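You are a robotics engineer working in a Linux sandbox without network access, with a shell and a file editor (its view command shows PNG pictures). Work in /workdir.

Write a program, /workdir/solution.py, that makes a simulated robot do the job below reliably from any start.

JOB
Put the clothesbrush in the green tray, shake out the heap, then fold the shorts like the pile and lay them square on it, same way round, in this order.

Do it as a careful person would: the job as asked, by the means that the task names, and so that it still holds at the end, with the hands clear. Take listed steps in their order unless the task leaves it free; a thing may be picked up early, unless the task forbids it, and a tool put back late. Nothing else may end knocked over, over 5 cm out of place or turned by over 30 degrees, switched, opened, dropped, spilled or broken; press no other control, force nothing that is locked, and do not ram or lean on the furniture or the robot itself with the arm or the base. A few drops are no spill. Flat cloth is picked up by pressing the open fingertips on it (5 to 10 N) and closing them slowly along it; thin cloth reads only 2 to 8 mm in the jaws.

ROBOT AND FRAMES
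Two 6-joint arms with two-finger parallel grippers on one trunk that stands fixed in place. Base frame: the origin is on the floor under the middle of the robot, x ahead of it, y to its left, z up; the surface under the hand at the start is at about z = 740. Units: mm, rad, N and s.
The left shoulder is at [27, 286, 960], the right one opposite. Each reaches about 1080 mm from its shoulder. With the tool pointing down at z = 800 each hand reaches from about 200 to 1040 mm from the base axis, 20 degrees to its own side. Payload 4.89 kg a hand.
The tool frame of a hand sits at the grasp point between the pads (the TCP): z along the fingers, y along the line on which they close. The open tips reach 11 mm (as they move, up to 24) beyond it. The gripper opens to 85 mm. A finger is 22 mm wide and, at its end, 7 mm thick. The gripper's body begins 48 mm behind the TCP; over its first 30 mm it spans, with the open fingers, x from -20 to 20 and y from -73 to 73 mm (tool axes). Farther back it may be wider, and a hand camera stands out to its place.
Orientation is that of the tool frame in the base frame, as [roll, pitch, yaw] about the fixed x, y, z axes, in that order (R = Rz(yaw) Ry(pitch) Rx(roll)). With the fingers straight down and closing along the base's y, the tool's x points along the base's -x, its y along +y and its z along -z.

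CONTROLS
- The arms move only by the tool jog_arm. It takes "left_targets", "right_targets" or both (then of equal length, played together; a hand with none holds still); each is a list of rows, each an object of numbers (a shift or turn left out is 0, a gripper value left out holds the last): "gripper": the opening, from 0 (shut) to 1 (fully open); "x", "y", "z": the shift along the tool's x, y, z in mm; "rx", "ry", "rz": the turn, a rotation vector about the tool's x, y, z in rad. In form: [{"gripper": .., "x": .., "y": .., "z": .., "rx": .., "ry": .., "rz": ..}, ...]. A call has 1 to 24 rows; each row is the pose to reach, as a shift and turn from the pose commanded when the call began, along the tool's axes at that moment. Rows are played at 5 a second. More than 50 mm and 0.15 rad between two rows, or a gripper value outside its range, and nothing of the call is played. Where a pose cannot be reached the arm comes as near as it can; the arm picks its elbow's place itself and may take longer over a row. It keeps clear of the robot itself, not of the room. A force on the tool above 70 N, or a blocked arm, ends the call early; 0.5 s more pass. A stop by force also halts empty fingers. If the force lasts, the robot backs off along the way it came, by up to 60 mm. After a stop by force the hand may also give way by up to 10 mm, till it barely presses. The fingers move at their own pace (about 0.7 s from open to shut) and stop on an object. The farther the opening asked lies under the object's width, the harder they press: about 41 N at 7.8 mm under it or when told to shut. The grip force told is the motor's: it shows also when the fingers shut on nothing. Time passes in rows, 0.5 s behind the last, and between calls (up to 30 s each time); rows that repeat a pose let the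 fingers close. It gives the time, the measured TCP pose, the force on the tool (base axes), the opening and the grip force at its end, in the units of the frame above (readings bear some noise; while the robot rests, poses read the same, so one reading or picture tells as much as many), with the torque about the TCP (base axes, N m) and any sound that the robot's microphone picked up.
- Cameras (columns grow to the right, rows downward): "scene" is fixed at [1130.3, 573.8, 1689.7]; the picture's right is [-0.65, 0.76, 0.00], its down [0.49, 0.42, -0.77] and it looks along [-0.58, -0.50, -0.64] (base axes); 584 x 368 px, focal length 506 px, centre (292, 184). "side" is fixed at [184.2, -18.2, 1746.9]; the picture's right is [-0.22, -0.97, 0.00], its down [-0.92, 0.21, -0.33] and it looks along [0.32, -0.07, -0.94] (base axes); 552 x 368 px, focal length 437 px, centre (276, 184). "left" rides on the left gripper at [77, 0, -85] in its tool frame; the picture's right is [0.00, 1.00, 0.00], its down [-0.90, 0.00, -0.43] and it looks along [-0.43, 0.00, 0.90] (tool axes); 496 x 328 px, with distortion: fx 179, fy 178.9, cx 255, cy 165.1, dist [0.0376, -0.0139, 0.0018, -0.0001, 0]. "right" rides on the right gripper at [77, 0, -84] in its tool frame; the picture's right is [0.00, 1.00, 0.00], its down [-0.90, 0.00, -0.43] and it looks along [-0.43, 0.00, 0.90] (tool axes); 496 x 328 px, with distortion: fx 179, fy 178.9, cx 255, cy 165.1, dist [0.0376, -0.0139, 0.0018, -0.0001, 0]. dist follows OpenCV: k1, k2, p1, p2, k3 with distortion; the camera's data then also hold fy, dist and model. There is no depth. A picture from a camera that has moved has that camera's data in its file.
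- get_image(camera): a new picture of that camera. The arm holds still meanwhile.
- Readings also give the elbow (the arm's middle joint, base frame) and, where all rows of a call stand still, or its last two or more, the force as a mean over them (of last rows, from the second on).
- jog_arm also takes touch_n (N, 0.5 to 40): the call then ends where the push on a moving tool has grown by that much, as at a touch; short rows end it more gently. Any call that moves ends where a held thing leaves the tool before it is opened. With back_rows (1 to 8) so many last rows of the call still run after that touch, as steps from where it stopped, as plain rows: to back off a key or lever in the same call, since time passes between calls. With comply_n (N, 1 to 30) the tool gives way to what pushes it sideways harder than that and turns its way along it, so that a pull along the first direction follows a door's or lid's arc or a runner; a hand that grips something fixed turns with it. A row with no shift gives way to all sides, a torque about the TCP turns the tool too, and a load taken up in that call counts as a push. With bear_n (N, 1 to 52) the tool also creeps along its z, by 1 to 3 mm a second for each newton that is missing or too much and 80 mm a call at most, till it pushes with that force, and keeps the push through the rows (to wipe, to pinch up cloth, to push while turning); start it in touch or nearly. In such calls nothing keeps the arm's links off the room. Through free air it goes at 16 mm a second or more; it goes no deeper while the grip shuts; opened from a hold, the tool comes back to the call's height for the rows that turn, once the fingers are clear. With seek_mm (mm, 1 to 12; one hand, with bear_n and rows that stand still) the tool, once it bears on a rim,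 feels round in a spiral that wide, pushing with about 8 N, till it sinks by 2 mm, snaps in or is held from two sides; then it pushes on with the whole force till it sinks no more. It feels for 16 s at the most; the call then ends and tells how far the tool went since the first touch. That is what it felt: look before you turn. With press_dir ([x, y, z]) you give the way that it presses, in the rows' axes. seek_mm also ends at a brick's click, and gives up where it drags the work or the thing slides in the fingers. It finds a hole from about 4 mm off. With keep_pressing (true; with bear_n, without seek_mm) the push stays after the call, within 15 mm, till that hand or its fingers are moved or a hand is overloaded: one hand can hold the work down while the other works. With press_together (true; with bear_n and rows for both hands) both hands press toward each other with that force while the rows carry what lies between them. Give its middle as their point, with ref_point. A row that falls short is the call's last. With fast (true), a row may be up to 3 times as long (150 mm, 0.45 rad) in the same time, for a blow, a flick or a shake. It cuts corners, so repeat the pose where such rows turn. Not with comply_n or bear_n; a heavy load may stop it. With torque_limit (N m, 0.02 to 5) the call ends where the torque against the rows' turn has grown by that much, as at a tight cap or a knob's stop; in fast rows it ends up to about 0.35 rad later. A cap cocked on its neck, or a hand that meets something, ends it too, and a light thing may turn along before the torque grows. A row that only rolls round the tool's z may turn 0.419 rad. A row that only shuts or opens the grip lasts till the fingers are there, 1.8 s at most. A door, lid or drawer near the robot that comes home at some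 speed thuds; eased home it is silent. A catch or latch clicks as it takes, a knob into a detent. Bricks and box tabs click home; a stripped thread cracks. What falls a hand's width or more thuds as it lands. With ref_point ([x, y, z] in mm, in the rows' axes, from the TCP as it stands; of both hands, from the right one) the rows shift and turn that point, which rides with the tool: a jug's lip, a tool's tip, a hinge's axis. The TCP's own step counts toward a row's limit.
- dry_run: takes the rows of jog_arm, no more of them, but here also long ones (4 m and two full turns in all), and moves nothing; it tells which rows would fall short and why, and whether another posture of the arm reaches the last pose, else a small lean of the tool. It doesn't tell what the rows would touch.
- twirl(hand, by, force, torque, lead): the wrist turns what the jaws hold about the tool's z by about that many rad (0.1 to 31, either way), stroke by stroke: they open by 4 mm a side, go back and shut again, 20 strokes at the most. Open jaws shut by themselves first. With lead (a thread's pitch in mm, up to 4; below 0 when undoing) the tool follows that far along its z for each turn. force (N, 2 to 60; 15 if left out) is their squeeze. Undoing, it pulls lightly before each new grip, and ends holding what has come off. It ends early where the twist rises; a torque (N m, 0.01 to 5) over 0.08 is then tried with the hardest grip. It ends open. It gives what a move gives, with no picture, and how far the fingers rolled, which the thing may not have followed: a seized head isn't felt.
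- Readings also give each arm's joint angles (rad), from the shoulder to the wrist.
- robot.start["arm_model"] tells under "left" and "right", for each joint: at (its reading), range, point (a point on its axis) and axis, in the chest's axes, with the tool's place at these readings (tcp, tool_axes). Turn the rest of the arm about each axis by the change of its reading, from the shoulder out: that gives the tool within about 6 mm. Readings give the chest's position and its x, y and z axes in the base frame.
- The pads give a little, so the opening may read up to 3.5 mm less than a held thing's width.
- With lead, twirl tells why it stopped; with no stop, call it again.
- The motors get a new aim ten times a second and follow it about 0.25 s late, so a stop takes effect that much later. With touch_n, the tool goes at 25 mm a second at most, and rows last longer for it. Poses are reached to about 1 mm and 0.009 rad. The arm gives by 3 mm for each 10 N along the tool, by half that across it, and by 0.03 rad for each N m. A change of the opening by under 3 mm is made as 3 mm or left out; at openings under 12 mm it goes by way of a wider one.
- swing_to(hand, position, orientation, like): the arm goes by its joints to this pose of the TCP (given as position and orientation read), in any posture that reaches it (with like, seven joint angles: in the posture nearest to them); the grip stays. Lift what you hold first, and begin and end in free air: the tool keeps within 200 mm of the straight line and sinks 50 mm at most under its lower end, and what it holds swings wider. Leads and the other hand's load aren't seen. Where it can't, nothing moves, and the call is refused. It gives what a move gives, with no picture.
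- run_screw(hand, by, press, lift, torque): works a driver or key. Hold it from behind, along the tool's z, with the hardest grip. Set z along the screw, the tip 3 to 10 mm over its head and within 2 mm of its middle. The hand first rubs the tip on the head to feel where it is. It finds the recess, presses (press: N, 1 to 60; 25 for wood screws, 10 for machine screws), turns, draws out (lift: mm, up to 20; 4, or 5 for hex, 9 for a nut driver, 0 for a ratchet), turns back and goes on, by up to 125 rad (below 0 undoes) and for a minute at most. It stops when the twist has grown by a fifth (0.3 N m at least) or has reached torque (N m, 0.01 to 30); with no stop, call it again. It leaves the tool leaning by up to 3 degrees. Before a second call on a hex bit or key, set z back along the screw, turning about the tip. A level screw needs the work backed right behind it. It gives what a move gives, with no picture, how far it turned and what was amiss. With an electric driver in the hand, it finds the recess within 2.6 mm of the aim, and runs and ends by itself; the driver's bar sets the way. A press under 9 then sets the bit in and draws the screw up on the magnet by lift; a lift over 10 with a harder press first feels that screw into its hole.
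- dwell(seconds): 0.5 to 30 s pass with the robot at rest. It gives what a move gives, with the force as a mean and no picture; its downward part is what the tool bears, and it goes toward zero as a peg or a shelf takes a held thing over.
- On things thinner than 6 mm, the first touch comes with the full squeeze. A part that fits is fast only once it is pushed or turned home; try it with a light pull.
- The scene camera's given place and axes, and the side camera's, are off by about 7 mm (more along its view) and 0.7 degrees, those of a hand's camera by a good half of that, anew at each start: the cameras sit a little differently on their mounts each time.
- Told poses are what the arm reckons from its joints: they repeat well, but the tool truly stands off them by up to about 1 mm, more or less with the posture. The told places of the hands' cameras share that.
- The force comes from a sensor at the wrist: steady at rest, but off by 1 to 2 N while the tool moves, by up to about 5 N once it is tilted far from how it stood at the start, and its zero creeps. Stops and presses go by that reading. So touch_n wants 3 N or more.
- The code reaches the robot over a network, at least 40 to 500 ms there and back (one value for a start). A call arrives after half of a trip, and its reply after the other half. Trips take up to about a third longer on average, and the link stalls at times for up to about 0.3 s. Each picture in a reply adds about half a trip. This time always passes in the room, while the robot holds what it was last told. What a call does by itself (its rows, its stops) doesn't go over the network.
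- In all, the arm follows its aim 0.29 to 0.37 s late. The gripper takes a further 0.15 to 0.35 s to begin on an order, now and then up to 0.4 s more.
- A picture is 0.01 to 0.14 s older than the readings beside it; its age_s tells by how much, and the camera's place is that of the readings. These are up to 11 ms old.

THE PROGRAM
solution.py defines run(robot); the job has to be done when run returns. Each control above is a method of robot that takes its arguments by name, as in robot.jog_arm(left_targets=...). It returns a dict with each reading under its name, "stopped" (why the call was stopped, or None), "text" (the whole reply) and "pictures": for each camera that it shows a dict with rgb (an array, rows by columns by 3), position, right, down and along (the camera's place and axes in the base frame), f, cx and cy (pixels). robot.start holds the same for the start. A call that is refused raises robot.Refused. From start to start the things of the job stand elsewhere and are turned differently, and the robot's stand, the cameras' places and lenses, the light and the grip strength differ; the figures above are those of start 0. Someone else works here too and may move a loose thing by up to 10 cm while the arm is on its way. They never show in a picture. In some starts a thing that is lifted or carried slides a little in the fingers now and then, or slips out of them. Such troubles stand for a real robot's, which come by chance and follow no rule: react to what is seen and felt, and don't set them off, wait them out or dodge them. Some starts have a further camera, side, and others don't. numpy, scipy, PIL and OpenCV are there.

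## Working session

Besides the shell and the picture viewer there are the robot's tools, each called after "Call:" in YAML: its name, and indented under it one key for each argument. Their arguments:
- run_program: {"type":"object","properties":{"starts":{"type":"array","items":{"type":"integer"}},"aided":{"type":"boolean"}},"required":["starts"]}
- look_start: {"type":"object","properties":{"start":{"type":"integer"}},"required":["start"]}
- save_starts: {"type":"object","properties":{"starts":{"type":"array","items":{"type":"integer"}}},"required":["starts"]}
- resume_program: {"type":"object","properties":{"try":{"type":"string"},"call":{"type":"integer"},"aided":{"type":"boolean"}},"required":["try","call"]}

Start 0 reads:
t: 0.0
left_position: [535.0, 166.8, 1063.1]
left_orientation: [3.141, 0.0, -3.142]
left_contact_force: [0.0, 0.0, 0.0]
left_moment: [0.0, 0.0, 0.0]
left_finger_gap: 85.1
left_gripper_force: 0.0
left_joint angles: [0.237, 0.087, 0.0, 1.684, 1.772, 1.571, 0.237]
left_elbow: [94.0, 403.9, 1383.0]
right_position: [683.0, -245.4, 1039.4]
right_orientation: [3.141, -0.002, 3.14]
right_contact_force: [0.0, 0.0, 0.0]
right_moment: [0.0, 0.0, 0.0]
right_finger_gap: 85.1
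right_gripper_force: 0.1
right_joint angles: [0.065, 0.358, 0.0, 1.41, 1.766, 1.571, 0.065]
right_elbow: [207.9, -403.1, 1358.0]
chest position: [0.1, -0.0, 960.2]
chest axes: [[1.0, -0.0002, 0.0], [0.0002, 1.0, 0.0], [0.0, 0.0, 1.0]]
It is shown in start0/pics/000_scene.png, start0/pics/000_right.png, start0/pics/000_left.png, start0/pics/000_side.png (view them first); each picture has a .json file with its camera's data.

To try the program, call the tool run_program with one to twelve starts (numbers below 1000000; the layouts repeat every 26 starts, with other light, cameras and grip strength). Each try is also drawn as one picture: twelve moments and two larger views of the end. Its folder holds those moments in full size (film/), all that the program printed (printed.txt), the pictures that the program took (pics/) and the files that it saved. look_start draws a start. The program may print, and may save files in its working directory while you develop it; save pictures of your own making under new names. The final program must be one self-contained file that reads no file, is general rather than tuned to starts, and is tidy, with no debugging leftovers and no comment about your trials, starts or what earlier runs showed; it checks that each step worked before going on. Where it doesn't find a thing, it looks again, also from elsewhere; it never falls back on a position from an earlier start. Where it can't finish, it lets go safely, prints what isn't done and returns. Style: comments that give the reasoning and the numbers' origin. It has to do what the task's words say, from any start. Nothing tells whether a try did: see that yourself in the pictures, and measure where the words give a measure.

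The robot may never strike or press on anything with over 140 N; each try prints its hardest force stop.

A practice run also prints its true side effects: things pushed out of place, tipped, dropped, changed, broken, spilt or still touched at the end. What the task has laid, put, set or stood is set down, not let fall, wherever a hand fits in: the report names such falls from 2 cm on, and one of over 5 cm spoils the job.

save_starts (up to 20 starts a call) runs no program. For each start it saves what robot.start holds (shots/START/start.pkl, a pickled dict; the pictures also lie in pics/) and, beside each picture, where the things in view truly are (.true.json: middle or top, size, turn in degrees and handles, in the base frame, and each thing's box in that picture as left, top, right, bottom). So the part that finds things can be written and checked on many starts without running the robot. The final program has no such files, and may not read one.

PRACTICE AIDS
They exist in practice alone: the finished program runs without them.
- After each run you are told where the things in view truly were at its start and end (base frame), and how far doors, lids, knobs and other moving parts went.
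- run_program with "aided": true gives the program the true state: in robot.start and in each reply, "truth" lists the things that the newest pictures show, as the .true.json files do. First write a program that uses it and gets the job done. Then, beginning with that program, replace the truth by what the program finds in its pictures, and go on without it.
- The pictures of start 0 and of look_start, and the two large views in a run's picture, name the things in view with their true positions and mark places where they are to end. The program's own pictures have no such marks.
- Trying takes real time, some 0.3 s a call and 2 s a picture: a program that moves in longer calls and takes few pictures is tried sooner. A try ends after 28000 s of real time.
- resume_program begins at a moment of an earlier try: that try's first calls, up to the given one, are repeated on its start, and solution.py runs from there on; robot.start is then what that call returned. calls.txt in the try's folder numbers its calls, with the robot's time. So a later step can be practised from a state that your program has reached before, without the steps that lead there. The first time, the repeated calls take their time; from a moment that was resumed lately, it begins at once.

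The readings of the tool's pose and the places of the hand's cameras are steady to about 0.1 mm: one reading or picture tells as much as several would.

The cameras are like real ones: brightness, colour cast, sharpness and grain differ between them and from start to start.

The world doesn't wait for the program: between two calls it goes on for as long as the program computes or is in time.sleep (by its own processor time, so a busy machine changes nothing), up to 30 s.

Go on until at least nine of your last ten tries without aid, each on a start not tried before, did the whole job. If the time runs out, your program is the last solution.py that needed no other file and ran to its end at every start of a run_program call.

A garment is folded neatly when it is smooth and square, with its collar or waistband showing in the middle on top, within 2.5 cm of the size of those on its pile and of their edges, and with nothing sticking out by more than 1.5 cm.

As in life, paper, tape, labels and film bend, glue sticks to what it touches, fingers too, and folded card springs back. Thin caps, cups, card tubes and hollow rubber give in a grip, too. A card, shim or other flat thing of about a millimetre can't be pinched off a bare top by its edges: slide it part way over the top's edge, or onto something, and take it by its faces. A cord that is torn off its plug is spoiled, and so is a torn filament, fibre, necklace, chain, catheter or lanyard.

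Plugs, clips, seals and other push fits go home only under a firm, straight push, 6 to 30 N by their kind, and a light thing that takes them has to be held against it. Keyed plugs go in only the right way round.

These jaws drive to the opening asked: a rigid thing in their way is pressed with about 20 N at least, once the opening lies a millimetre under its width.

```bash
cd /workdir; ls -laR . | head -50; cat start0/pics/*.json; nproc; free -g; python3 -V; pip list 2>/dev/null
```

```text
.:
total 16
drwxr-xr-x  4 agent agent 4096 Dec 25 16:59 .
drwxr-xr-x 22 root  root  4096 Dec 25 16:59 ..
drwxr-xr-x  2 agent agent 4096 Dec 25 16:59 pics
drwxr-xr-x  3 agent agent 4096 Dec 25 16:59 start0

./pics:
total 8
drwxr-xr-x 2 agent agent 4096 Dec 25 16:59 .
drwxr-xr-x 4 agent agent 4096 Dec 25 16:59 ..

./start0:
total 12
drwxr-xr-x 3 agent agent 4096 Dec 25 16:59 .
drwxr-xr-x 4 agent agent 4096 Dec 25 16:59 ..
drwxr-xr-x 2 agent agent 4096 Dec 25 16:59 pics

./start0/pics:
total 1104
drwxr-xr-x 2 agent agent   4096 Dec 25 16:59 .
drwxr-xr-x 3 agent agent   4096 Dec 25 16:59 ..
-rw-r--r-- 1 agent agent    272 Jan  1  1970 000_left.json
-rw-r--r-- 1 agent agent 234311 Jan  1  1970 000_left.png
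-rw-r--r-- 1 agent agent    273 Jan  1  1970 000_right.json
-rw-r--r-- 1 agent agent 245759 Jan  1  1970 000_right.png
-rw-r--r-- 1 agent agent    196 Jan  1  1970 000_scene.json
-rw-r--r-- 1 agent agent 329064 Jan  1  1970 000_scene.png
-rw-r--r-- 1 agent agent    196 Jan  1  1970 000_side.json
-rw-r--r-- 1 agent agent 287573 Jan  1  1970 000_side.png
{"position": [458.4, 168.0, 1147.6], "right": [-0.0007, 1.0, -0.0005], "down": [0.903, 0.0009, 0.4297], "along": [0.4297, -0.0002, -0.903], "f": 179.0, "cx": 255.0, "cy": 165.1, "fy": 178.9, "dist": [0.0376, -0.0139, 0.0018, -0.0001, 0], "model": "radial", "age_s": 0.041}{"position": [606.2, -245.4, 1122.8], "right": [-0.0004, 1.0, 0.0008], "down": [0.9037, 0.0001, 0.4281], "along": [0.4281, 0.0008, -0.9037], "f": 179.0, "cx": 255.0, "cy": 165.1, "fy": 178.9, "dist": [0.0376, -0.0139, 0.0018, -0.0001, 0], "model": "radial", "age_s": 0.017}{"position": [1130.3, 573.8, 1689.7], "right": [-0.6485, 0.7612, 0.0], "down": [0.4902, 0.4176, -0.7651], "along": [-0.5824, -0.4961, -0.644], "f": 505.5, "cx": 292.0, "cy": 184.0, "age_s": 0.101}{"position": [184.2, -18.2, 1746.9], "right": [-0.2223, -0.975, 0.0], "down": [-0.9197, 0.2097, -0.3318], "along": [0.3235, -0.0738, -0.9434], "f": 437.3, "cx": 276.0, "cy": 184.0, "age_s": 0.052}2
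               total        used        free      shared  buff/cache   available
Mem:               3           0           3           0           0           3
Swap:              0           0           0
Python 3.13.15
```

View /workdir/start0/pics/000_scene.png

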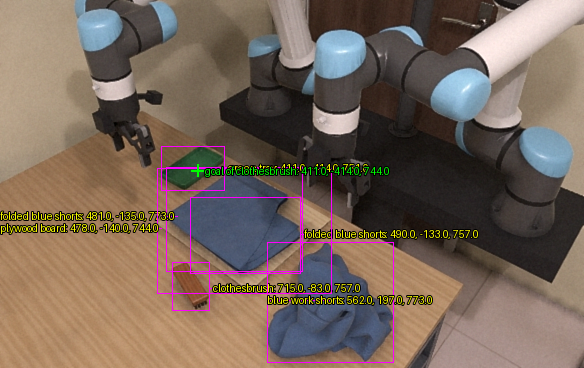

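View /workdir/start0/pics/000_side.png

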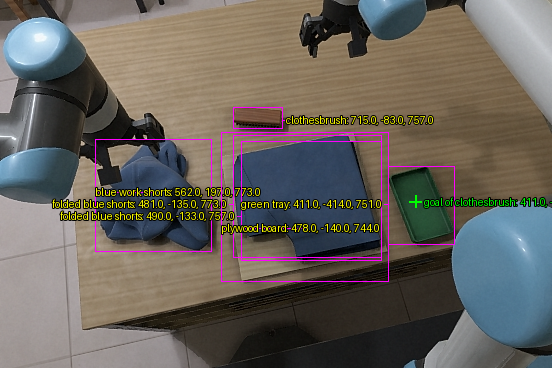

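View /workdir/start0/pics/000_left.png

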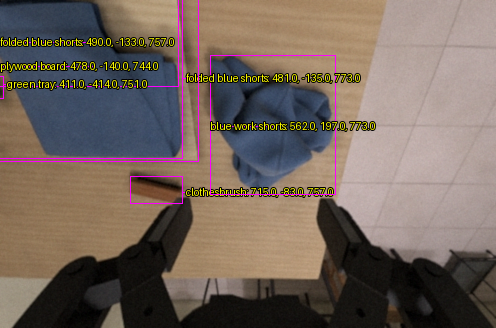

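View /workdir/start0/pics/000_right.png

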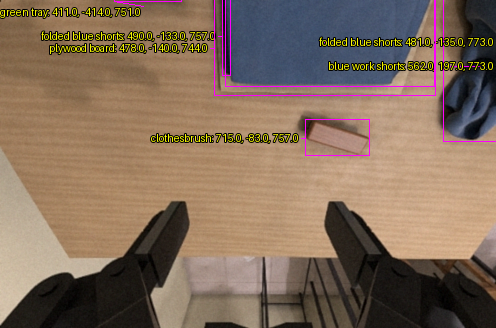

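Call:
save_starts:
  starts: [0,1,2,3,4,5,6,7,8,9,10,11,12,13,14,15,16,17,18,19]

```text
shots/0: start.pkl, pics/000_scene.true.json, pics/000_right.true.json, pics/000_left.true.json, pics/000_side.true.json
shots/1: start.pkl, pics/000_scene.true.json, pics/000_right.true.json, pics/000_left.true.json, pics/000_side.true.json
shots/2: start.pkl, pics/000_scene.true.json, pics/000_right.true.json, pics/000_left.true.json, pics/000_side.true.json
shots/3: start.pkl, pics/000_scene.true.json, pics/000_right.true.json, pics/000_left.true.json, pics/000_side.true.json
shots/4: start.pkl, pics/000_scene.true.json, pics/000_right.true.json, pics/000_left.true.json, pics/000_side.true.json
shots/5: start.pkl, pics/000_scene.true.json, pics/000_right.true.json, pics/000_left.true.json, pics/000_side.true.json
shots/6: start.pkl, pics/000_scene.true.json, pics/000_right.true.json, pics/000_left.true.json, pics/000_side.true.json
shots/7: start.pkl, pics/000_scene.true.json, pics/000_right.true.json, pics/000_left.true.json, pics/000_side.true.json
shots/8: start.pkl, pics/000_scene.true.json, pics/000_right.true.json, pics/000_left.true.json, pics/000_side.true.json
shots/9: start.pkl, pics/000_scene.true.json, pics/000_right.true.json, pics/000_left.true.json, pics/000_side.true.json
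shots/10: start.pkl, pics/000_scene.true.json, pics/000_right.true.json, pics/000_left.true.json, pics/000_side.true.json
shots/11: start.pkl, pics/000_scene.true.json, pics/000_right.true.json, pics/000_left.true.json, pics/000_side.true.json
shots/12: start.pkl, pics/000_scene.true.json, pics/000_right.true.json, pics/000_left.true.json, pics/000_side.true.json
shots/13: start.pkl, pics/000_scene.true.json, pics/000_right.true.json, pics/000_left.true.json, pics/000_side.true.json
shots/14: start.pkl, pics/000_scene.true.json, pics/000_right.true.json, pics/000_left.true.json, pics/000_side.true.json
shots/15: start.pkl, pics/000_scene.true.json, pics/000_right.true.json, pics/000_left.true.json, pics/000_side.true.json
shots/16: start.pkl, pics/000_scene.true.json, pics/000_right.true.json, pics/000_left.true.json, pics/000_side.true.json
shots/17: start.pkl, pics/000_scene.true.json, pics/000_right.true.json, pics/000_left.true.json, pics/000_side.true.json
shots/18: start.pkl, pics/000_scene.true.json, pics/000_right.true.json, pics/000_left.true.json, pics/000_side.true.json
shots/19: start.pkl, pics/000_scene.true.json, pics/000_right.true.json, pics/000_left.true.json, pics/000_side.true.json
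```

```bash
cd /workdir; ls shots shots/0 shots/0/* pics; python3 -c "
import numpy, scipy, cv2, PIL; print(numpy.__version__, scipy.__version__, cv2.__version__, PIL.__version__)
import importlib
for m in ['matplotlib','numba','torch','sklearn','skimage','mujoco']:
    try: importlib.import_module(m); print(m,'ok')
    except Exception as e: print(m,'no')
"; which gcc g++ cc
```

```text
shots/0/start.pkl

pics:

shots:
0
1
10
11
12
13
14
15
16
17
18
19
2
3
4
5
6
7
8
9

shots/0:
pics
start.pkl

shots/0/pics:
000_left.json
000_left.png
000_left.true.json
000_right.json
000_right.png
000_right.true.json
000_scene.json
000_scene.png
000_scene.true.json
000_side.json
000_side.png
000_side.true.json
2.3.5 1.16.1 4.12.0 12.3.0
matplotlib no
numba no
torch no
sklearn no
skimage no
mujoco okwhich: no gcc in (/usr/local/sbin:/usr/local/bin:/usr/sbin:/usr/bin:/sbin:/bin)
which: no g++ in (/usr/local/sbin:/usr/local/bin:/usr/sbin:/usr/bin:/sbin:/bin)
which: no cc in (/usr/local/sbin:/usr/local/bin:/usr/sbin:/usr/bin:/sbin:/bin)
```

Call:
save_starts:
  starts: [20,21,22,23,24,25]

```text
shots/20: start.pkl, pics/000_scene.true.json, pics/000_right.true.json, pics/000_left.true.json, pics/000_side.true.json
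shots/21: start.pkl, pics/000_scene.true.json, pics/000_right.true.json, pics/000_left.true.json, pics/000_side.true.json
shots/22: start.pkl, pics/000_scene.true.json, pics/000_right.true.json, pics/000_left.true.json, pics/000_side.true.json
shots/23: start.pkl, pics/000_scene.true.json, pics/000_right.true.json, pics/000_left.true.json, pics/000_side.true.json
shots/24: start.pkl, pics/000_scene.true.json, pics/000_right.true.json, pics/000_left.true.json, pics/000_side.true.json
shots/25: start.pkl, pics/000_scene.true.json, pics/000_right.true.json, pics/000_left.true.json, pics/000_side.true.json
```

```bash
cd /workdir; cat shots/0/pics/000_scene.true.json; echo; python3 -c "
import pickle
d=pickle.load(open('shots/0/start.pkl','rb'))
for k,v in d.items():
    if k=='pictures':
        for c,p in v.items(): print(c,{a:(b if a!='rgb' else b.shape) for a,b in p.items()})
    else: print(k,':',v)
"
```

```text
{"time_s": 0.0, "things": [{"name": "clothesbrush", "centre": [715.0, -83.0, 757.0], "size": [120.0, 40.0, 34.0], "yaw": 73.0, "tilt": 0, "foot_top_z": [740.0, 774.0], "box": [172, 262, 209, 310]}, {"name": "brush tray", "top": [411.0, -414.0, 744.0], "size": [94.0, 164.0], "yaw": 93.0}, {"name": "blue work shorts", "centre": [562.0, 197.0, 773.0], "corners": [[713.0, 156.0, 748.0], [615.0, 327.0, 745.0], [491.0, 319.0, 750.0], [424.0, 88.0, 773.0]], "top_z": 849.0, "own_corners": [[514.0, 176.0, 742.0], [627.0, 167.0, 741.0], [616.0, 162.0, 769.0], [571.0, 134.0, 742.0]], "lies_open": 0.21, "neck": [655.0, 209.0, 788.0], "box": [267, 242, 393, 362]}, {"name": "folded blue shorts", "centre": [481.0, -135.0, 773.0], "size": [317.0, 278.0, 16.0], "yaw": 90.0, "tilt": 0, "foot_top_z": [765.0, 781.0], "box": [166, 167, 302, 271]}, {"name": "folded blue shorts", "centre":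 [490.0, -133.0, 757.0], "size": [317.0, 278.0, 16.0], "yaw": 88.0, "tilt": 0, "foot_top_z": [746.0, 767.0], "box": [190, 197, 300, 273]}, {"name": "plywood board", "centre": [478.0, -140.0, 744.0], "size": [340.0, 310.0, 9.0], "yaw": 89.0, "tilt": 0, "foot_top_z": [740.0, 749.0], "box": [157, 168, 331, 293]}, {"name": "green tray", "centre": [411.0, -414.0, 751.0], "size": [100.0, 170.0, 22.0], "yaw": 93.0, "tilt": 0, "foot_top_z": [740.0, 762.0], "box": [161, 146, 224, 190]}]}
stopped : None
text : t: 0.0
left_position: [535.0, 166.8, 1063.1]
left_orientation: [3.141, 0.0, -3.142]
left_contact_force: [0.0, 0.0, 0.0]
left_moment: [0.0, 0.0, 0.0]
left_finger_gap: 85.1
left_gripper_force: 0.0
left_joint angles: [0.237, 0.087, 0.0, 1.684, 1.772, 1.571, 0.237]
left_elbow: [94.0, 403.9, 1383.0]
right_position: [683.0, -245.4, 1039.4]
right_orientation: [3.141, -0.002, 3.14]
right_contact_force: [0.0, 0.0, 0.0]
right_moment: [0.0, 0.0, 0.0]
right_finger_gap: 85.1
right_gripper_force: 0.1
right_joint angles: [0.065, 0.358, 0.0, 1.41, 1.766, 1.571, 0.065]
right_elbow: [207.9, -403.1, 1358.0]
chest position: [0.1, -0.0, 960.2]
chest axes: [[1.0, -0.0002, 0.0], [0.0002, 1.0, 0.0], [0.0, 0.0, 1.0]]
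t : 0.0
left_position : [535.0, 166.8, 1063.1]
left_orientation : [3.141, 0.0, -3.142]
left_contact_force : [0.0, 0.0, 0.0]
left_moment : [0.0, 0.0, 0.0]
left_finger_gap : 85.1
left_gripper_force : 0.0
left_joint angles : [0.237, 0.087, 0.0, 1.684, 1.772, 1.571, 0.237]
left_elbow : [94.0, 403.9, 1383.0]
right_position : [683.0, -245.4, 1039.4]
right_orientation : [3.141, -0.002, 3.14]
right_contact_force : [0.0, 0.0, 0.0]
right_moment : [0.0, 0.0, 0.0]
right_finger_gap : 85.1
right_gripper_force : 0.1
right_joint angles : [0.065, 0.358, 0.0, 1.41, 1.766, 1.571, 0.065]
right_elbow : [207.9, -403.1, 1358.0]
chest position : [0.1, -0.0, 960.2]
chest axes : [[1.0, -0.0002, 0.0], [0.0002, 1.0, 0.0], [0.0, 0.0, 1.0]]
scene {'position': array([1130.3,  573.8, 1689.7]), 'right': array([-0.6485,  0.7612,  0.    ]), 'down': array([ 0.4902,  0.4176, -0.7651]), 'along': array([-0.5824, -0.4961, -0.644 ]), 'f': 505.5, 'cx': 292.0, 'cy': 184.0, 'age_s': 0.101, 'rgb': (368, 584, 3)}
right {'position': array([ 606.2, -245.4, 1122.8]), 'right': array([-4.e-04,  1.e+00,  8.e-04]), 'down': array([9.037e-01, 1.000e-04, 4.281e-01]), 'along': array([ 4.281e-01,  8.000e-04, -9.037e-01]), 'f': 179.0, 'cx': 255.0, 'cy': 165.1, 'fy': 178.9, 'dist': array([ 0.0376, -0.0139,  0.0018, -0.0001,  0.    ]), 'model': 'radial', 'age_s': 0.017, 'rgb': (328, 496, 3)}
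left {'position': array([ 458.4,  168. , 1147.6]), 'right': array([-7.e-04,  1.e+00, -5.e-04]), 'down': array([9.030e-01, 9.000e-04, 4.297e-01]), 'along': array([ 4.297e-01, -2.000e-04, -9.030e-01]), 'f': 179.0, 'cx': 255.0, 'cy': 165.1, 'fy': 178.9, 'dist': array([ 0.0376, -0.0139,  0.0018, -0.0001,  0.    ]), 'model': 'radial', 'age_s': 0.041, 'rgb': (328, 496, 3)}
side {'position': array([ 184.2,  -18.2, 1746.9]), 'right': array([-0.2223, -0.975 ,  0.    ]), 'down': array([-0.9197,  0.2097, -0.3318]), 'along': array([ 0.3235, -0.0738, -0.9434]), 'f': 437.3, 'cx': 276.0, 'cy': 184.0, 'age_s': 0.052, 'rgb': (368, 552, 3)}
arm_model : {'left': {'at': [0.23789, 0.08744, 0.0, 1.68442, 1.77238, 1.57062, 0.23754], 'range': [[-2.96706, 2.96706], [-1.65806, 1.95477], [0.0, 0.0], [0.03491, 2.86234], [-1.15192, 4.76475], [-2.96706, 2.96706], [-3.05433, 3.05433]], 'point': [[60.0, 420.0, 0.0], [27.5, 285.9, 0.0], [27.5, 285.9, 0.0], [94.4, 404.4, 423.4], [467.7, 313.9, 345.1], [437.8, 190.5, 345.1], [535.0, 166.9, 245.2]], 'axis': [[0.0, 0.0, -1.0], [0.2357, 0.9718, 0.0], [0.0, 0.0, 0.0], [0.2357, 0.9718, 0.0], [-0.2357, -0.9718, 0.0], [0.9718, -0.2357, 0.0005], [-0.0005, 0.0003, 1.0]], 'slides': [False, False, False, False, False, False, False], 'tcp': [535.1, 166.9, 103.1], 'tool_axes': [[-1.0, 0.0003, -0.0005], [0.0003, 1.0, -0.0003], [0.0005, -0.0003, -1.0]]}, 'right': {'at': [0.06458, 0.35744, 0.0, 1.40988, 1.76627, 1.56992, 0.06528], 'range': [[-2.96706, 2.96706], [-1.65806, 1.95477], [0.0, 0.0], [0.03491, 2.86234], [-1.15192, 4.76475], [-2.96706, 2.96706], [-3.05433, 3.05433]], 'point': [[60.0, -420.0, 0.0], [51.1, -282.3, 0.0], [51.1, -282.3, 0.0], [208.0, -403.4, 398.1], [591.6, -378.6, 321.6], [583.4, -251.9, 321.6], [683.1, -245.3, 221.5]], 'axis': [[0.0, 0.0, 1.0], [-0.0646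, 0.9979, 0.0], [0.0, 0.0, 0.0], [-0.0646, 0.9979, 0.0], [0.0646, -0.9979, 0.0], [-0.9979, -0.0646, 0.001], [-0.001, 0.0008, -1.0]], 'slides': [False, False, False, False, False, False, False], 'tcp': [683.0, -245.2, 79.4], 'tool_axes': [[-1.0, 0.0007, 0.001], [0.0007, 1.0, 0.0008], [-0.001, 0.0008, -1.0]]}}
```

```bash
cd /workdir; mkdir -p v dev; cat > dev/sheet.py <<'E'
import pickle, json, glob, numpy as np, cv2, os
for s in range(26):
    d=pickle.load(open(f'shots/{s}/start.pkl','rb'))
    T={}
    for f in glob.glob(f'shots/{s}/pics/*.true.json'):
        for t in json.load(open(f))['things']:
            T[(t['name'],str(t.get('centre',t.get('top'))))]=t
    print('==',s,list(d['pictures']),d['left_position'],d['right_position'],d['chest position'],d['pictures']['scene']['position'])
    for t in T.values():
        print('   ',{k:v for k,v in t.items() if k not in('box','corners','own_corners')})
for k in range(0,26,6):
    ims=[]
    for s in range(k,k+6):
        im=np.zeros((420,640,3),np.uint8)
        if s<26:
            a=pickle.load(open(f'shots/{s}/start.pkl','rb'))['pictures']['scene']['rgb'][:,:,::-1]
            im[:a.shape[0],:a.shape[1]]=a[:420,:640]
            cv2.putText(im,str(s),(5,25),0,1,(0,0,255),2)
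        ims.append(im)
    cv2.imwrite(f'v/sheet{k}.png',np.vstack([np.hstack(ims[:3]),np.hstack(ims[3:])]))
E
python3 dev/sheet.py | sed "s/\.0\b//g; s/'//g" | cut -c1-200
```

```text
== 0 [scene, right, left, side] [535, 166.8, 1063.1] [683, -245.4, 1039.4] [0.1, -0, 960.2] [1130.3  573.8 1689.7]
    {name: clothesbrush, centre: [715, -83, 757], size: [120, 40, 34], yaw: 73, tilt: 0, foot_top_z: [740, 774]}
    {name: brush tray, top: [411, -414, 744], size: [94, 164], yaw: 93}
    {name: blue work shorts, centre: [562, 197, 773], top_z: 849, lies_open: 0.21, neck: [655, 209, 788]}
    {name: folded blue shorts, centre: [481, -135, 773], size: [317, 278, 16], yaw: 90, tilt: 0, foot_top_z: [765, 781]}
    {name: folded blue shorts, centre: [490, -133, 757], size: [317, 278, 16], yaw: 88, tilt: 0, foot_top_z: [746, 767]}
    {name: plywood board, centre: [478, -140, 744], size: [340, 310, 9], yaw: 89, tilt: 0, foot_top_z: [740, 749]}
    {name: green tray, centre: [411, -414, 751], size: [100, 170, 22], yaw: 93, tilt: 0, foot_top_z: [740, 762]}
== 1 [scene, right, left, side] [503, 340.7, 1042.6] [534.6, -167.9, 1068.4] [0.1, 0.1, 959.9] [ 921.1 -371.7 1578.5]
    {name: clothesbrush, centre: [710, 10, 757], size: [120, 40, 34], yaw: 92, tilt: 0, foot_top_z: [740, 774]}
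    {name: brush tray, top: [436, -320, 744], size: [94, 164], yaw: 92}
    {name: blue work shorts, centre: [574, 322, 773], top_z: 849, lies_open: 0.21, neck: [481, 311, 788]}
    {name: folded blue shorts, centre: [496, -60, 773], size: [317, 278, 16], yaw: 90, tilt: 0, foot_top_z: [765, 781]}
    {name: folded blue shorts, centre: [504, -60, 757], size: [317, 278, 16], yaw: 87, tilt: 0, foot_top_z: [746, 767]}
    {name: plywood board, centre: [492, -66, 744], size: [340, 310, 9], yaw: 88, tilt: 0, foot_top_z: [740, 749]}
    {name: green tray, centre: [436, -320, 751], size: [100, 170, 22], yaw: 92, tilt: 0, foot_top_z: [740, 762]}
== 2 [scene, right, left, side] [569.8, 212.9, 974.8] [650, -343.9, 1021.1] [-0.1, 0.1, 960.1] [1005.4 -676.4 1520.1]
    {name: clothesbrush, centre: [863, -130, 757], size: [120, 40, 34], yaw: 89, tilt: 0, foot_top_z: [740, 774]}
    {name: brush tray, top: [617, -463, 744], size: [94, 164], yaw: 87}
    {name: blue work shorts, centre: [712, 147, 773], top_z: 849, lies_open: 0.21, neck: [805, 159, 788]}
    {name: folded blue shorts, centre: [641, -182, 773], size: [317, 278, 16], yaw: 88, tilt: 0, foot_top_z: [765, 781]}
    {name: folded blue shorts, centre: [649, -184, 757], size: [317, 278, 16], yaw: 85, tilt: 0, foot_top_z: [746, 767]}
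    {name: green tray, centre: [617, -463, 751], size: [100, 170, 22], yaw: 87, tilt: 0, foot_top_z: [740, 762]}
    {name: plywood board, centre: [637, -187, 744], size: [340, 310, 9], yaw: 86, tilt: 0, foot_top_z: [740, 749]}
== 3 [scene, right, left, side] [622.9, 380, 1056.2] [581.8, -232.4, 978.6] [-0, -0, 959.9] [ 882.5  291.5 1643.4]
    {name: clothesbrush, centre: [713, -106, 757], size: [120, 40, 34], yaw: 91, tilt: 0, foot_top_z: [740, 774]}
    {name: brush tray, top: [412, -363, 744], size: [94, 164], yaw: 81}
    {name: blue work shorts, centre: [562, 247, 773], top_z: 849, lies_open: 0.21, neck: [655, 259, 788]}
    {name: folded blue shorts, centre: [490, -93, 773], size: [317, 278, 16], yaw: 88, tilt: 0, foot_top_z: [765, 781]}
    {name: folded blue shorts, centre: [499, -94, 757], size: [317, 278, 16], yaw: 86, tilt: 0, foot_top_z: [746, 767]}
    {name: plywood board, centre: [486, -98, 744], size: [340, 310, 9], yaw: 87, tilt: 0, foot_top_z: [740, 749]}
    {name: green tray, centre: [412, -363, 751], size: [100, 170, 22], yaw: 81, tilt: 0, foot_top_z: [740, 762]}
== 4 [scene, right, left, side] [644.2, 255, 996.3] [622.6, -388.3, 1063.5] [-0.1, -0, 960.1] [1295.9 -176.9 1362.9]
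    {name: clothesbrush, centre: [763, -146, 757], size: [120, 40, 34], yaw: 81, tilt: 0, foot_top_z: [740, 774]}
    {name: brush tray, top: [510, -471, 744], size: [94, 164], yaw: 77}
    {name: blue work shorts, centre: [600, 239, 742], top_z: 752, lies_open: 0.5, neck: [386, 391, 691]}
    {name: folded blue shorts, centre: [549, -209, 773], size: [317, 278, 16], yaw: 91, tilt: 0, foot_top_z: [765, 781]}
    {name: green tray, centre: [510, -471, 751], size: [100, 170, 22], yaw: 77, tilt: 0, foot_top_z: [740, 762]}
    {name: folded blue shorts, centre: [556, -207, 757], size: [317, 278, 16], yaw: 89, tilt: 0, foot_top_z: [746, 767]}
    {name: plywood board, centre: [545, -215, 744], size: [340, 310, 9], yaw: 90, tilt: 0, foot_top_z: [740, 749]}
== 5 [scene, right, left, side] [546.1, 244.5, 1001.5] [573.7, -282.5, 1051.9] [-0.1, -0.2, 960.1] [1210.9 -417.7 1417.4]
    {name: clothesbrush, centre: [812, -51, 757], size: [120, 40, 34], yaw: 104, tilt: 0, foot_top_z: [740, 774]}
    {name: brush tray, top: [593, -349, 744], size: [94, 164], yaw: 85}
    {name: blue work shorts, centre: [659, 211, 773], top_z: 863, lies_open: 0.18, neck: [737, 227, 741]}
    {name: green tray, centre: [593, -349, 751], size: [100, 170, 22], yaw: 85, tilt: 0, foot_top_z: [740, 762]}
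    {name: folded blue shorts, centre: [589, -93, 773], size: [317, 278, 16], yaw: 94, tilt: 0, foot_top_z: [765, 781]}
    {name: folded blue shorts, centre: [596, -93, 757], size: [317, 278, 16], yaw: 91, tilt: 0, foot_top_z: [746, 767]}
    {name: plywood board, centre: [585, -99, 744], size: [340, 310, 9], yaw: 93, tilt: 0, foot_top_z: [740, 749]}
== 6 [scene, right, left, side] [674.2, 425.3, 987.3] [663.6, -241.4, 1023] [-0.1, -0.1, 960.1] [1019.9 -526.4 1457.9]
    {name: clothesbrush, centre: [814, -39, 757], size: [120, 40, 34], yaw: 83, tilt: 0, foot_top_z: [740, 774]}
    {name: brush tray, top: [543, -305, 744], size: [94, 164], yaw: 78}
    {name: blue work shorts, centre: [677, 309, 773], top_z: 863, lies_open: 0.18, neck: [599, 292, 741]}
    {name: green tray, centre: [543, -305, 751], size: [100, 170, 22], yaw: 78, tilt: 0, foot_top_z: [740, 762]}
    {name: folded blue shorts, centre: [597, -6, 773], size: [317, 278, 16], yaw: 97, tilt: 0, foot_top_z: [765, 781]}
    {name: folded blue shorts, centre: [603, -8, 757], size: [317, 278, 16], yaw: 94, tilt: 0, foot_top_z: [746, 767]}
    {name: plywood board, centre: [593, -11, 744], size: [340, 310, 9], yaw: 96, tilt: 0, foot_top_z: [740, 749]}
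== 7 [scene, right, left, side] [640.7, 469.3, 1008.2] [548.2, -115.9, 1060.9] [-0, -0.1, 960] [1178.6 -433.1 1432.3]
    {name: clothesbrush, centre: [857, 26, 757], size: [120, 40, 34], yaw: 89, tilt: 0, foot_top_z: [740, 774]}
    {name: brush tray, top: [609, -279, 744], size: [94, 164], yaw: 86}
    {name: blue work shorts, centre: [709, 361, 773], top_z: 863, lies_open: 0.18, neck: [787, 377, 741]}
    {name: folded blue shorts, centre: [648, 12, 773], size: [317, 278, 16], yaw: 90, tilt: 0, foot_top_z: [765, 781]}
    {name: folded blue shorts, centre: [656, 13, 757], size: [317, 278, 16], yaw: 87, tilt: 0, foot_top_z: [746, 767]}
    {name: plywood board, centre: [644, 6, 744], size: [340, 310, 9], yaw: 89, tilt: 0, foot_top_z: [740, 749]}
    {name: green tray, centre: [609, -279, 751], size: [100, 170, 22], yaw: 86, tilt: 0, foot_top_z: [740, 762]}
== 8 [scene, right, left, side] [499.1, 368.6, 989.4] [560.3, -6.3, 1021.8] [-0, -0, 959.8] [ 894.9 -562.2 1390.1]
    {name: clothesbrush, centre: [716, 100, 757], size: [120, 40, 34], yaw: 78, tilt: 0, foot_top_z: [740, 774]}
    {name: brush tray, top: [441, -223, 744], size: [94, 164], yaw: 74}
    {name: blue work shorts, centre: [562, 348, 773], top_z: 849, lies_open: 0.21, neck: [655, 359, 788]}
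    {name: folded blue shorts, centre: [473, 55, 773], size: [317, 278, 16], yaw: 91, tilt: 0, foot_top_z: [765, 781]}
    {name: folded blue shorts, centre: [481, 57, 757], size: [317, 278, 16], yaw: 89, tilt: 0, foot_top_z: [746, 767]}
    {name: plywood board, centre: [469, 49, 744], size: [340, 310, 9], yaw: 90, tilt: 0, foot_top_z: [740, 749]}
    {name: green tray, centre: [441, -223, 751], size: [100, 170, 22], yaw: 74, tilt: 0, foot_top_z: [740, 762]}
== 9 [scene, right, left, side] [713.1, 348.5, 981.8] [648.1, -226.6, 1050.2] [-0.1, 0, 959.9] [1063.9 -642.  1360.8]
    {name: clothesbrush, centre: [863, 7, 757], size: [120, 40, 34], yaw: 87, tilt: 0, foot_top_z: [740, 774]}
    {name: brush tray, top: [633, -327, 744], size: [94, 164], yaw: 115}
    {name: blue work shorts, centre: [697, 399, 740], top_z: 753, lies_open: 0.49, neck: [490, 537, 666]}
    {name: green tray, centre: [633, -327, 751], size: [100, 170, 22], yaw: 115, tilt: 0, foot_top_z: [740, 762]}
    {name: folded blue shorts, centre: [647, -42, 773], size: [317, 278, 16], yaw: 91, tilt: 0, foot_top_z: [765, 781]}
    {name: folded blue shorts, centre: [655, -40, 757], size: [317, 278, 16], yaw: 89, tilt: 0, foot_top_z: [746, 767]}
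    {name: plywood board, centre: [643, -48, 744], size: [340, 310, 9], yaw: 90, tilt: 0, foot_top_z: [740, 749]}
== 10 [scene, right, left, side] [568.2, 175.6, 1016.6] [549.7, -359.4, 989.1] [-0, -0.1, 960] [ 839.4  419.2 1567.6]
    {name: clothesbrush, centre: [855, -214, 757], size: [120, 40, 34], yaw: 94, tilt: 0, foot_top_z: [740, 774]}
    {name: brush tray, top: [589, -463, 744], size: [94, 164], yaw: 78}
    {name: blue work shorts, centre: [709, 161, 773], top_z: 863, lies_open: 0.18, neck: [787, 177, 741]}
    {name: green tray, centre: [589, -463, 751], size: [100, 170, 22], yaw: 78, tilt: 0, foot_top_z: [740, 762]}
    {name: folded blue shorts, centre: [641, -191, 773], size: [317, 278, 16], yaw: 94, tilt: 0, foot_top_z: [765, 781]}
    {name: folded blue shorts, centre: [648, -191, 757], size: [317, 278, 16], yaw: 91, tilt: 0, foot_top_z: [746, 767]}
    {name: plywood board, centre: [637, -196, 744], size: [340, 310, 9], yaw: 93, tilt: 0, foot_top_z: [740, 749]}
== 11 [scene, right, left, side] [570.5, 238.7, 1077.6] [706.1, -281.3, 996.1] [0.1, 0, 960] [1233.8 -234.  1470. ]
    {name: clothesbrush, centre: [780, -10, 757], size: [120, 40, 34], yaw: 115, tilt: 0, foot_top_z: [740, 774]}
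    {name: brush tray, top: [517, -404, 744], size: [94, 164], yaw: 76}
    {name: blue work shorts, centre: [594, 352, 743], top_z: 753, lies_open: 0.5, neck: [328, 436, 741]}
    {name: folded blue shorts, centre: [545, -103, 773], size: [317, 278, 16], yaw: 95, tilt: 0, foot_top_z: [765, 781]}
    {name: folded blue shorts, centre: [552, -104, 757], size: [317, 278, 16], yaw: 92, tilt: 0, foot_top_z: [746, 767]}
    {name: green tray, centre: [517, -404, 751], size: [100, 170, 22], yaw: 76, tilt: 0, foot_top_z: [740, 762]}
    {name: plywood board, centre: [542, -108, 744], size: [340, 310, 9], yaw: 94, tilt: 0, foot_top_z: [740, 749]}
== 12 [scene, right, left, side] [566.1, 282.6, 1055.1] [682.7, -356.6, 992.6] [-0.1, -0, 959.9] [ 250.5 -574.2 1626.6]
    {name: clothesbrush, centre: [713, -69, 757], size: [120, 40, 34], yaw: 98, tilt: 0, foot_top_z: [740, 774]}
    {name: brush tray, top: [410, -426, 744], size: [94, 164], yaw: 89}
    {name: blue work shorts, centre: [574, 222, 773], top_z: 849, lies_open: 0.21, neck: [481, 211, 788]}
    {name: folded blue shorts, centre: [488, -133, 773], size: [317, 278, 16], yaw: 95, tilt: 0, foot_top_z: [765, 781]}
    {name: folded blue shorts, centre: [495, -134, 757], size: [317, 278, 16], yaw: 93, tilt: 0, foot_top_z: [746, 767]}
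    {name: green tray, centre: [410, -426, 751], size: [100, 170, 22], yaw: 89, tilt: 0, foot_top_z: [740, 762]}
    {name: plywood board, centre: [484, -139, 744], size: [340, 310, 9], yaw: 94, tilt: 0, foot_top_z: [740, 749]}
== 13 [scene, right, left, side] [563.1, 270.4, 1045.8] [639.2, -222.7, 1052.6] [-0, -0.1, 960.1] [1055.5 -504.4 1510.8]
    {name: clothesbrush, centre: [813, -80, 757], size: [120, 40, 34], yaw: 92, tilt: 0, foot_top_z: [740, 774]}
    {name: brush tray, top: [539, -405, 744], size: [94, 164], yaw: 99}
    {name: blue work shorts, centre: [662, 197, 773], top_z: 849, lies_open: 0.21, neck: [755, 209, 788]}
    {name: folded blue shorts, centre: [587, -140, 773], size: [317, 278, 16], yaw: 91, tilt: 0, foot_top_z: [765, 781]}
    {name: folded blue shorts, centre: [595, -137, 757], size: [317, 278, 16], yaw: 89, tilt: 0, foot_top_z: [746, 767]}
    {name: plywood board, centre: [583, -145, 744], size: [340, 310, 9], yaw: 90, tilt: 0, foot_top_z: [740, 749]}
    {name: green tray, centre: [539, -405, 751], size: [100, 170, 22], yaw: 99, tilt: 0, foot_top_z: [740, 762]}
== 14 [scene, right, left, side] [545.6, 124.7, 1010.9] [536.3, -283.4, 1037.1] [-0.1, -0.1, 960] [ 811.4  350.9 1583.8]
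    {name: clothesbrush, centre: [712, -119, 757], size: [120, 40, 34], yaw: 95, tilt: 0, foot_top_z: [740, 774]}
    {name: brush tray, top: [447, -485, 744], size: [94, 164], yaw: 76}
    {name: blue work shorts, centre: [577, 159, 773], top_z: 863, lies_open: 0.18, neck: [499, 143, 741]}
    {name: folded blue shorts, centre: [493, -197, 773], size: [317, 278, 16], yaw: 87, tilt: 0, foot_top_z: [765, 781]}
    {name: folded blue shorts, centre: [502, -200, 757], size: [317, 278, 16], yaw: 84, tilt: 0, foot_top_z: [746, 767]}
    {name: plywood board, centre: [489, -203, 744], size: [340, 310, 9], yaw: 86, tilt: 0, foot_top_z: [740, 749]}
    {name: green tray, centre: [447, -485, 751], size: [100, 170, 22], yaw: 76, tilt: 0, foot_top_z: [740, 762]}
== 15 [scene, right, left, side] [600.9, 365.6, 1057.2] [653, -126.5, 1019.8] [0, -0.2, 960] [1473.6 -335.9 1705.3]
    {name: clothesbrush, centre: [797, -6, 757], size: [120, 40, 34], yaw: 95, tilt: 0, foot_top_z: [740, 774]}
    {name: brush tray, top: [562, -307, 744], size: [94, 164], yaw: 119}
    {name: blue work shorts, centre: [650, 457, 736], top_z: 754, lies_open: 0.46, neck: [459, 590, 638]}
    {name: folded blue shorts, centre: [589, -1, 773], size: [317, 278, 16], yaw: 94, tilt: 0, foot_top_z: [765, 781]}
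    {name: folded blue shorts, centre: [597, -1, 757], size: [317, 278, 16], yaw: 91, tilt: 0, foot_top_z: [746, 767]}
    {name: plywood board, centre: [586, -7, 744], size: [340, 310, 9], yaw: 92, tilt: 0, foot_top_z: [740, 749]}
    {name: green tray, centre: [562, -307, 751], size: [100, 170, 22], yaw: 119, tilt: 0, foot_top_z: [740, 762]}
== 16 [scene, right, left, side] [526.8, 191.8, 1052.6] [661.1, -364.1, 1062.9] [-0.1, -0.1, 959.9] [1170.8 -525.7 1491.6]
    {name: clothesbrush, centre: [816, -139, 757], size: [120, 40, 34], yaw: 100, tilt: 0, foot_top_z: [740, 774]}
    {name: brush tray, top: [539, -495, 744], size: [94, 164], yaw: 78}
    {name: blue work shorts, centre: [662, 147, 773], top_z: 849, lies_open: 0.21, neck: [755, 159, 788]}
    {name: folded blue shorts, centre: [589, -196, 773], size: [317, 278, 16], yaw: 94, tilt: 0, foot_top_z: [765, 781]}
    {name: folded blue shorts, centre: [596, -196, 757], size: [317, 278, 16], yaw: 91, tilt: 0, foot_top_z: [746, 767]}
    {name: green tray, centre: [539, -495, 751], size: [100, 170, 22], yaw: 78, tilt: 0, foot_top_z: [740, 762]}
    {name: plywood board, centre: [585, -201, 744], size: [340, 310, 9], yaw: 93, tilt: 0, foot_top_z: [740, 749]}
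== 17 [scene, right, left, side] [623.2, 416.9, 1070.4] [549.6, -110.7, 1032.6] [-0, -0.1, 959.8] [1012.8 -372.9 1623.8]
    {name: clothesbrush, centre: [861, 15, 757], size: [120, 40, 34], yaw: 68, tilt: 0, foot_top_z: [740, 774]}
    {name: brush tray, top: [629, -305, 744], size: [94, 164], yaw: 90}
    {name: blue work shorts, centre: [712, 297, 773], top_z: 849, lies_open: 0.21, neck: [805, 309, 788]}
    {name: folded blue shorts, centre: [626, -61, 773], size: [317, 278, 16], yaw: 92, tilt: 0, foot_top_z: [765, 781]}
    {name: folded blue shorts, centre: [634, -59, 757], size: [317, 278, 16], yaw: 90, tilt: 0, foot_top_z: [746, 767]}
    {name: plywood board, centre: [622, -66, 744], size: [340, 310, 9], yaw: 91, tilt: 0, foot_top_z: [740, 749]}
    {name: green tray, centre: [629, -305, 751], size: [100, 170, 22], yaw: 90, tilt: 0, foot_top_z: [740, 762]}
== 18 [scene, right, left, side] [690.3, 325.1, 981.1] [526.3, -192, 1029.7] [-0, 0, 960] [1321.9 -224.2 1569.8]
    {name: clothesbrush, centre: [836, 109, 757], size: [120, 40, 34], yaw: 124, tilt: 0, foot_top_z: [740, 774]}
    {name: brush tray, top: [898, -299, 744], size: [94, 164], yaw: 113}
    {name: blue work shorts, centre: [531, 209, 773], top_z: 849, lies_open: 0.21, neck: [474, 136, 788]}
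    {name: folded blue shorts, centre: [695, -79, 773], size: [317, 278, 16], yaw: 132, tilt: 0, foot_top_z: [765, 781]}
    {name: folded blue shorts, centre: [703, -75, 757], size: [317, 278, 16], yaw: 130, tilt: 0, foot_top_z: [746, 767]}
    {name: plywood board, centre: [695, -86, 744], size: [340, 310, 9], yaw: 131, tilt: 0, foot_top_z: [740, 749]}
== 19 [scene, right, left, side] [639.9, 233.1, 1032.2] [541.7, -289.3, 1061.7] [-0, 0.1, 959.9] [1036.4 -315.4 1578.7]
    {name: clothesbrush, centre: [699, -115, 757], size: [120, 40, 34], yaw: 79, tilt: 0, foot_top_z: [740, 774]}
    {name: brush tray, top: [441, -450, 744], size: [94, 164], yaw: 84}
    {name: blue work shorts, centre: [577, 209, 773], top_z: 863, lies_open: 0.18, neck: [499, 193, 741]}
    {name: folded blue shorts, centre: [478, -150, 773], size: [317, 278, 16], yaw: 90, tilt: 0, foot_top_z: [765, 781]}
    {name: folded blue shorts, centre: [486, -148, 757], size: [317, 278, 16], yaw: 88, tilt: 0, foot_top_z: [746, 767]}
    {name: plywood board, centre: [474, -155, 744], size: [340, 310, 9], yaw: 89, tilt: 0, foot_top_z: [740, 749]}
    {name: green tray, centre: [441, -450, 751], size: [100, 170, 22], yaw: 84, tilt: 0, foot_top_z: [740, 762]}
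== 20 [scene, right, left, side] [565.1, 278.7, 1077.9] [515.5, -218.4, 1063] [-0.2, -0.2, 960] [ 991.1 -712.7 1535.7]
    {name: clothesbrush, centre: [858, -106, 757], size: [120, 40, 34], yaw: 95, tilt: 0, foot_top_z: [740, 774]}
    {name: brush tray, top: [638, -457, 744], size: [94, 164], yaw: 127}
    {name: blue work shorts, centre: [709, 211, 773], top_z: 863, lies_open: 0.18, neck: [787, 227, 741]}
    {name: folded blue shorts, centre: [641, -118, 773], size: [317, 278, 16], yaw: 89, tilt: 0, foot_top_z: [765, 781]}
    {name: folded blue shorts, centre: [650, -118, 757], size: [317, 278, 16], yaw: 87, tilt: 0, foot_top_z: [746, 767]}
    {name: plywood board, centre: [637, -123, 744], size: [340, 310, 9], yaw: 88, tilt: 0, foot_top_z: [740, 749]}
    {name: green tray, centre: [638, -457, 751], size: [100, 170, 22], yaw: 127, tilt: 0, foot_top_z: [740, 762]}
== 21 [scene, right, left, side] [506, 241.8, 1060.9] [719.1, -248.2, 977.8] [-0, -0.1, 959.9] [ 887.4  259.8 1631.3]
    {name: clothesbrush, centre: [754, -10, 757], size: [120, 40, 34], yaw: 93, tilt: 0, foot_top_z: [740, 774]}
    {name: brush tray, top: [456, -361, 744], size: [94, 164], yaw: 90}
    {name: blue work shorts, centre: [609, 261, 773], top_z: 863, lies_open: 0.18, neck: [687, 277, 741]}
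    {name: folded blue shorts, centre: [530, -98, 773], size: [317, 278, 16], yaw: 90, tilt: 0, foot_top_z: [765, 781]}
    {name: folded blue shorts, centre: [538, -97, 757], size: [317, 278, 16], yaw: 87, tilt: 0, foot_top_z: [746, 767]}
    {name: plywood board, centre: [526, -104, 744], size: [340, 310, 9], yaw: 89, tilt: 0, foot_top_z: [740, 749]}
    {name: green tray, centre: [456, -361, 751], size: [100, 170, 22], yaw: 90, tilt: 0, foot_top_z: [740, 762]}
== 22 [scene, right, left, side] [629.3, 230.9, 1081.3] [651.5, -279.6, 1056.7] [-0, 0.2, 960] [1529.8 -434.9 1592.2]
    {name: clothesbrush, centre: [768, -105, 757], size: [120, 40, 34], yaw: 90, tilt: 0, foot_top_z: [740, 774]}
    {name: brush tray, top: [539, -402, 744], size: [94, 164], yaw: 72}
    {name: blue work shorts, centre: [612, 197, 773], top_z: 849, lies_open: 0.21, neck: [705, 209, 788]}
    {name: folded blue shorts, centre: [547, -120, 773], size: [317, 278, 16], yaw: 85, tilt: 0, foot_top_z: [765, 781]}
    {name: folded blue shorts, centre: [554, -126, 757], size: [317, 278, 16], yaw: 82, tilt: 0, foot_top_z: [746, 767]}
    {name: green tray, centre: [539, -402, 751], size: [100, 170, 22], yaw: 72, tilt: 0, foot_top_z: [740, 762]}
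    {name: plywood board, centre: [542, -125, 744], size: [340, 310, 9], yaw: 84, tilt: 0, foot_top_z: [740, 749]}
== 23 [scene, right, left, side] [693.3, 366.8, 1059.7] [512, -227.3, 1077.9] [0.2, 0.1, 960] [1258.  -320.5 1456.2]
    {name: clothesbrush, centre: [830, -101, 757], size: [120, 40, 34], yaw: 94, tilt: 0, foot_top_z: [740, 774]}
    {name: brush tray, top: [555, -402, 744], size: [94, 164], yaw: 65}
    {name: blue work shorts, centre: [659, 211, 773], top_z: 863, lies_open: 0.18, neck: [737, 227, 741]}
    {name: folded blue shorts, centre: [588, -109, 773], size: [317, 278, 16], yaw: 90, tilt: 0, foot_top_z: [765, 781]}
    {name: folded blue shorts, centre: [596, -108, 757], size: [317, 278, 16], yaw: 87, tilt: 0, foot_top_z: [746, 767]}
    {name: plywood board, centre: [584, -114, 744], size: [340, 310, 9], yaw: 89, tilt: 0, foot_top_z: [740, 749]}
    {name: green tray, centre: [555, -402, 751], size: [100, 170, 22], yaw: 65, tilt: 0, foot_top_z: [740, 762]}
== 24 [scene, right, left, side] [672.8, 240.9, 990.5] [608.7, -272.4, 992.3] [-0.1, 0, 960.1] [1194.9 -291.4 1387.5]
    {name: clothesbrush, centre: [698, -114, 757], size: [120, 40, 34], yaw: 90, tilt: 0, foot_top_z: [740, 774]}
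    {name: brush tray, top: [422, -475, 744], size: [94, 164], yaw: 98}
    {name: blue work shorts, centre: [544, 242, 741], top_z: 753, lies_open: 0.5, neck: [332, 390, 682]}
    {name: folded blue shorts, centre: [490, -198, 773], size: [317, 278, 16], yaw: 94, tilt: 0, foot_top_z: [765, 781]}
    {name: folded blue shorts, centre: [497, -198, 757], size: [317, 278, 16], yaw: 91, tilt: 0, foot_top_z: [746, 767]}
    {name: plywood board, centre: [486, -204, 744], size: [340, 310, 9], yaw: 93, tilt: 0, foot_top_z: [740, 749]}
    {name: green tray, centre: [422, -475, 751], size: [100, 170, 22], yaw: 98, tilt: 0, foot_top_z: [740, 762]}
== 25 [scene, right, left, side] [630.5, 330.5, 1068.3] [538.6, -156.5, 1059] [-0, 0.2, 959.8] [1005.3 -455.4 1500.9]
    {name: clothesbrush, centre: [716, 45, 757], size: [120, 40, 34], yaw: 112, tilt: 0, foot_top_z: [740, 774]}
    {name: brush tray, top: [492, -338, 744], size: [94, 164], yaw: 101}
    {name: blue work shorts, centre: [577, 309, 773], top_z: 863, lies_open: 0.18, neck: [499, 293, 741]}
    {name: folded blue shorts, centre: [495, -15, 773], size: [317, 278, 16], yaw: 95, tilt: 0, foot_top_z: [765, 781]}
    {name: folded blue shorts, centre: [502, -16, 757], size: [317, 278, 16], yaw: 93, tilt: 0, foot_top_z: [746, 767]}
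    {name: plywood board, centre: [492, -21, 744], size: [340, 310, 9], yaw: 94, tilt: 0, foot_top_z: [740, 749]}
    {name: green tray, centre: [492, -338, 751], size: [100, 170, 22], yaw: 101, tilt: 0, foot_top_z: [740, 762]}
```

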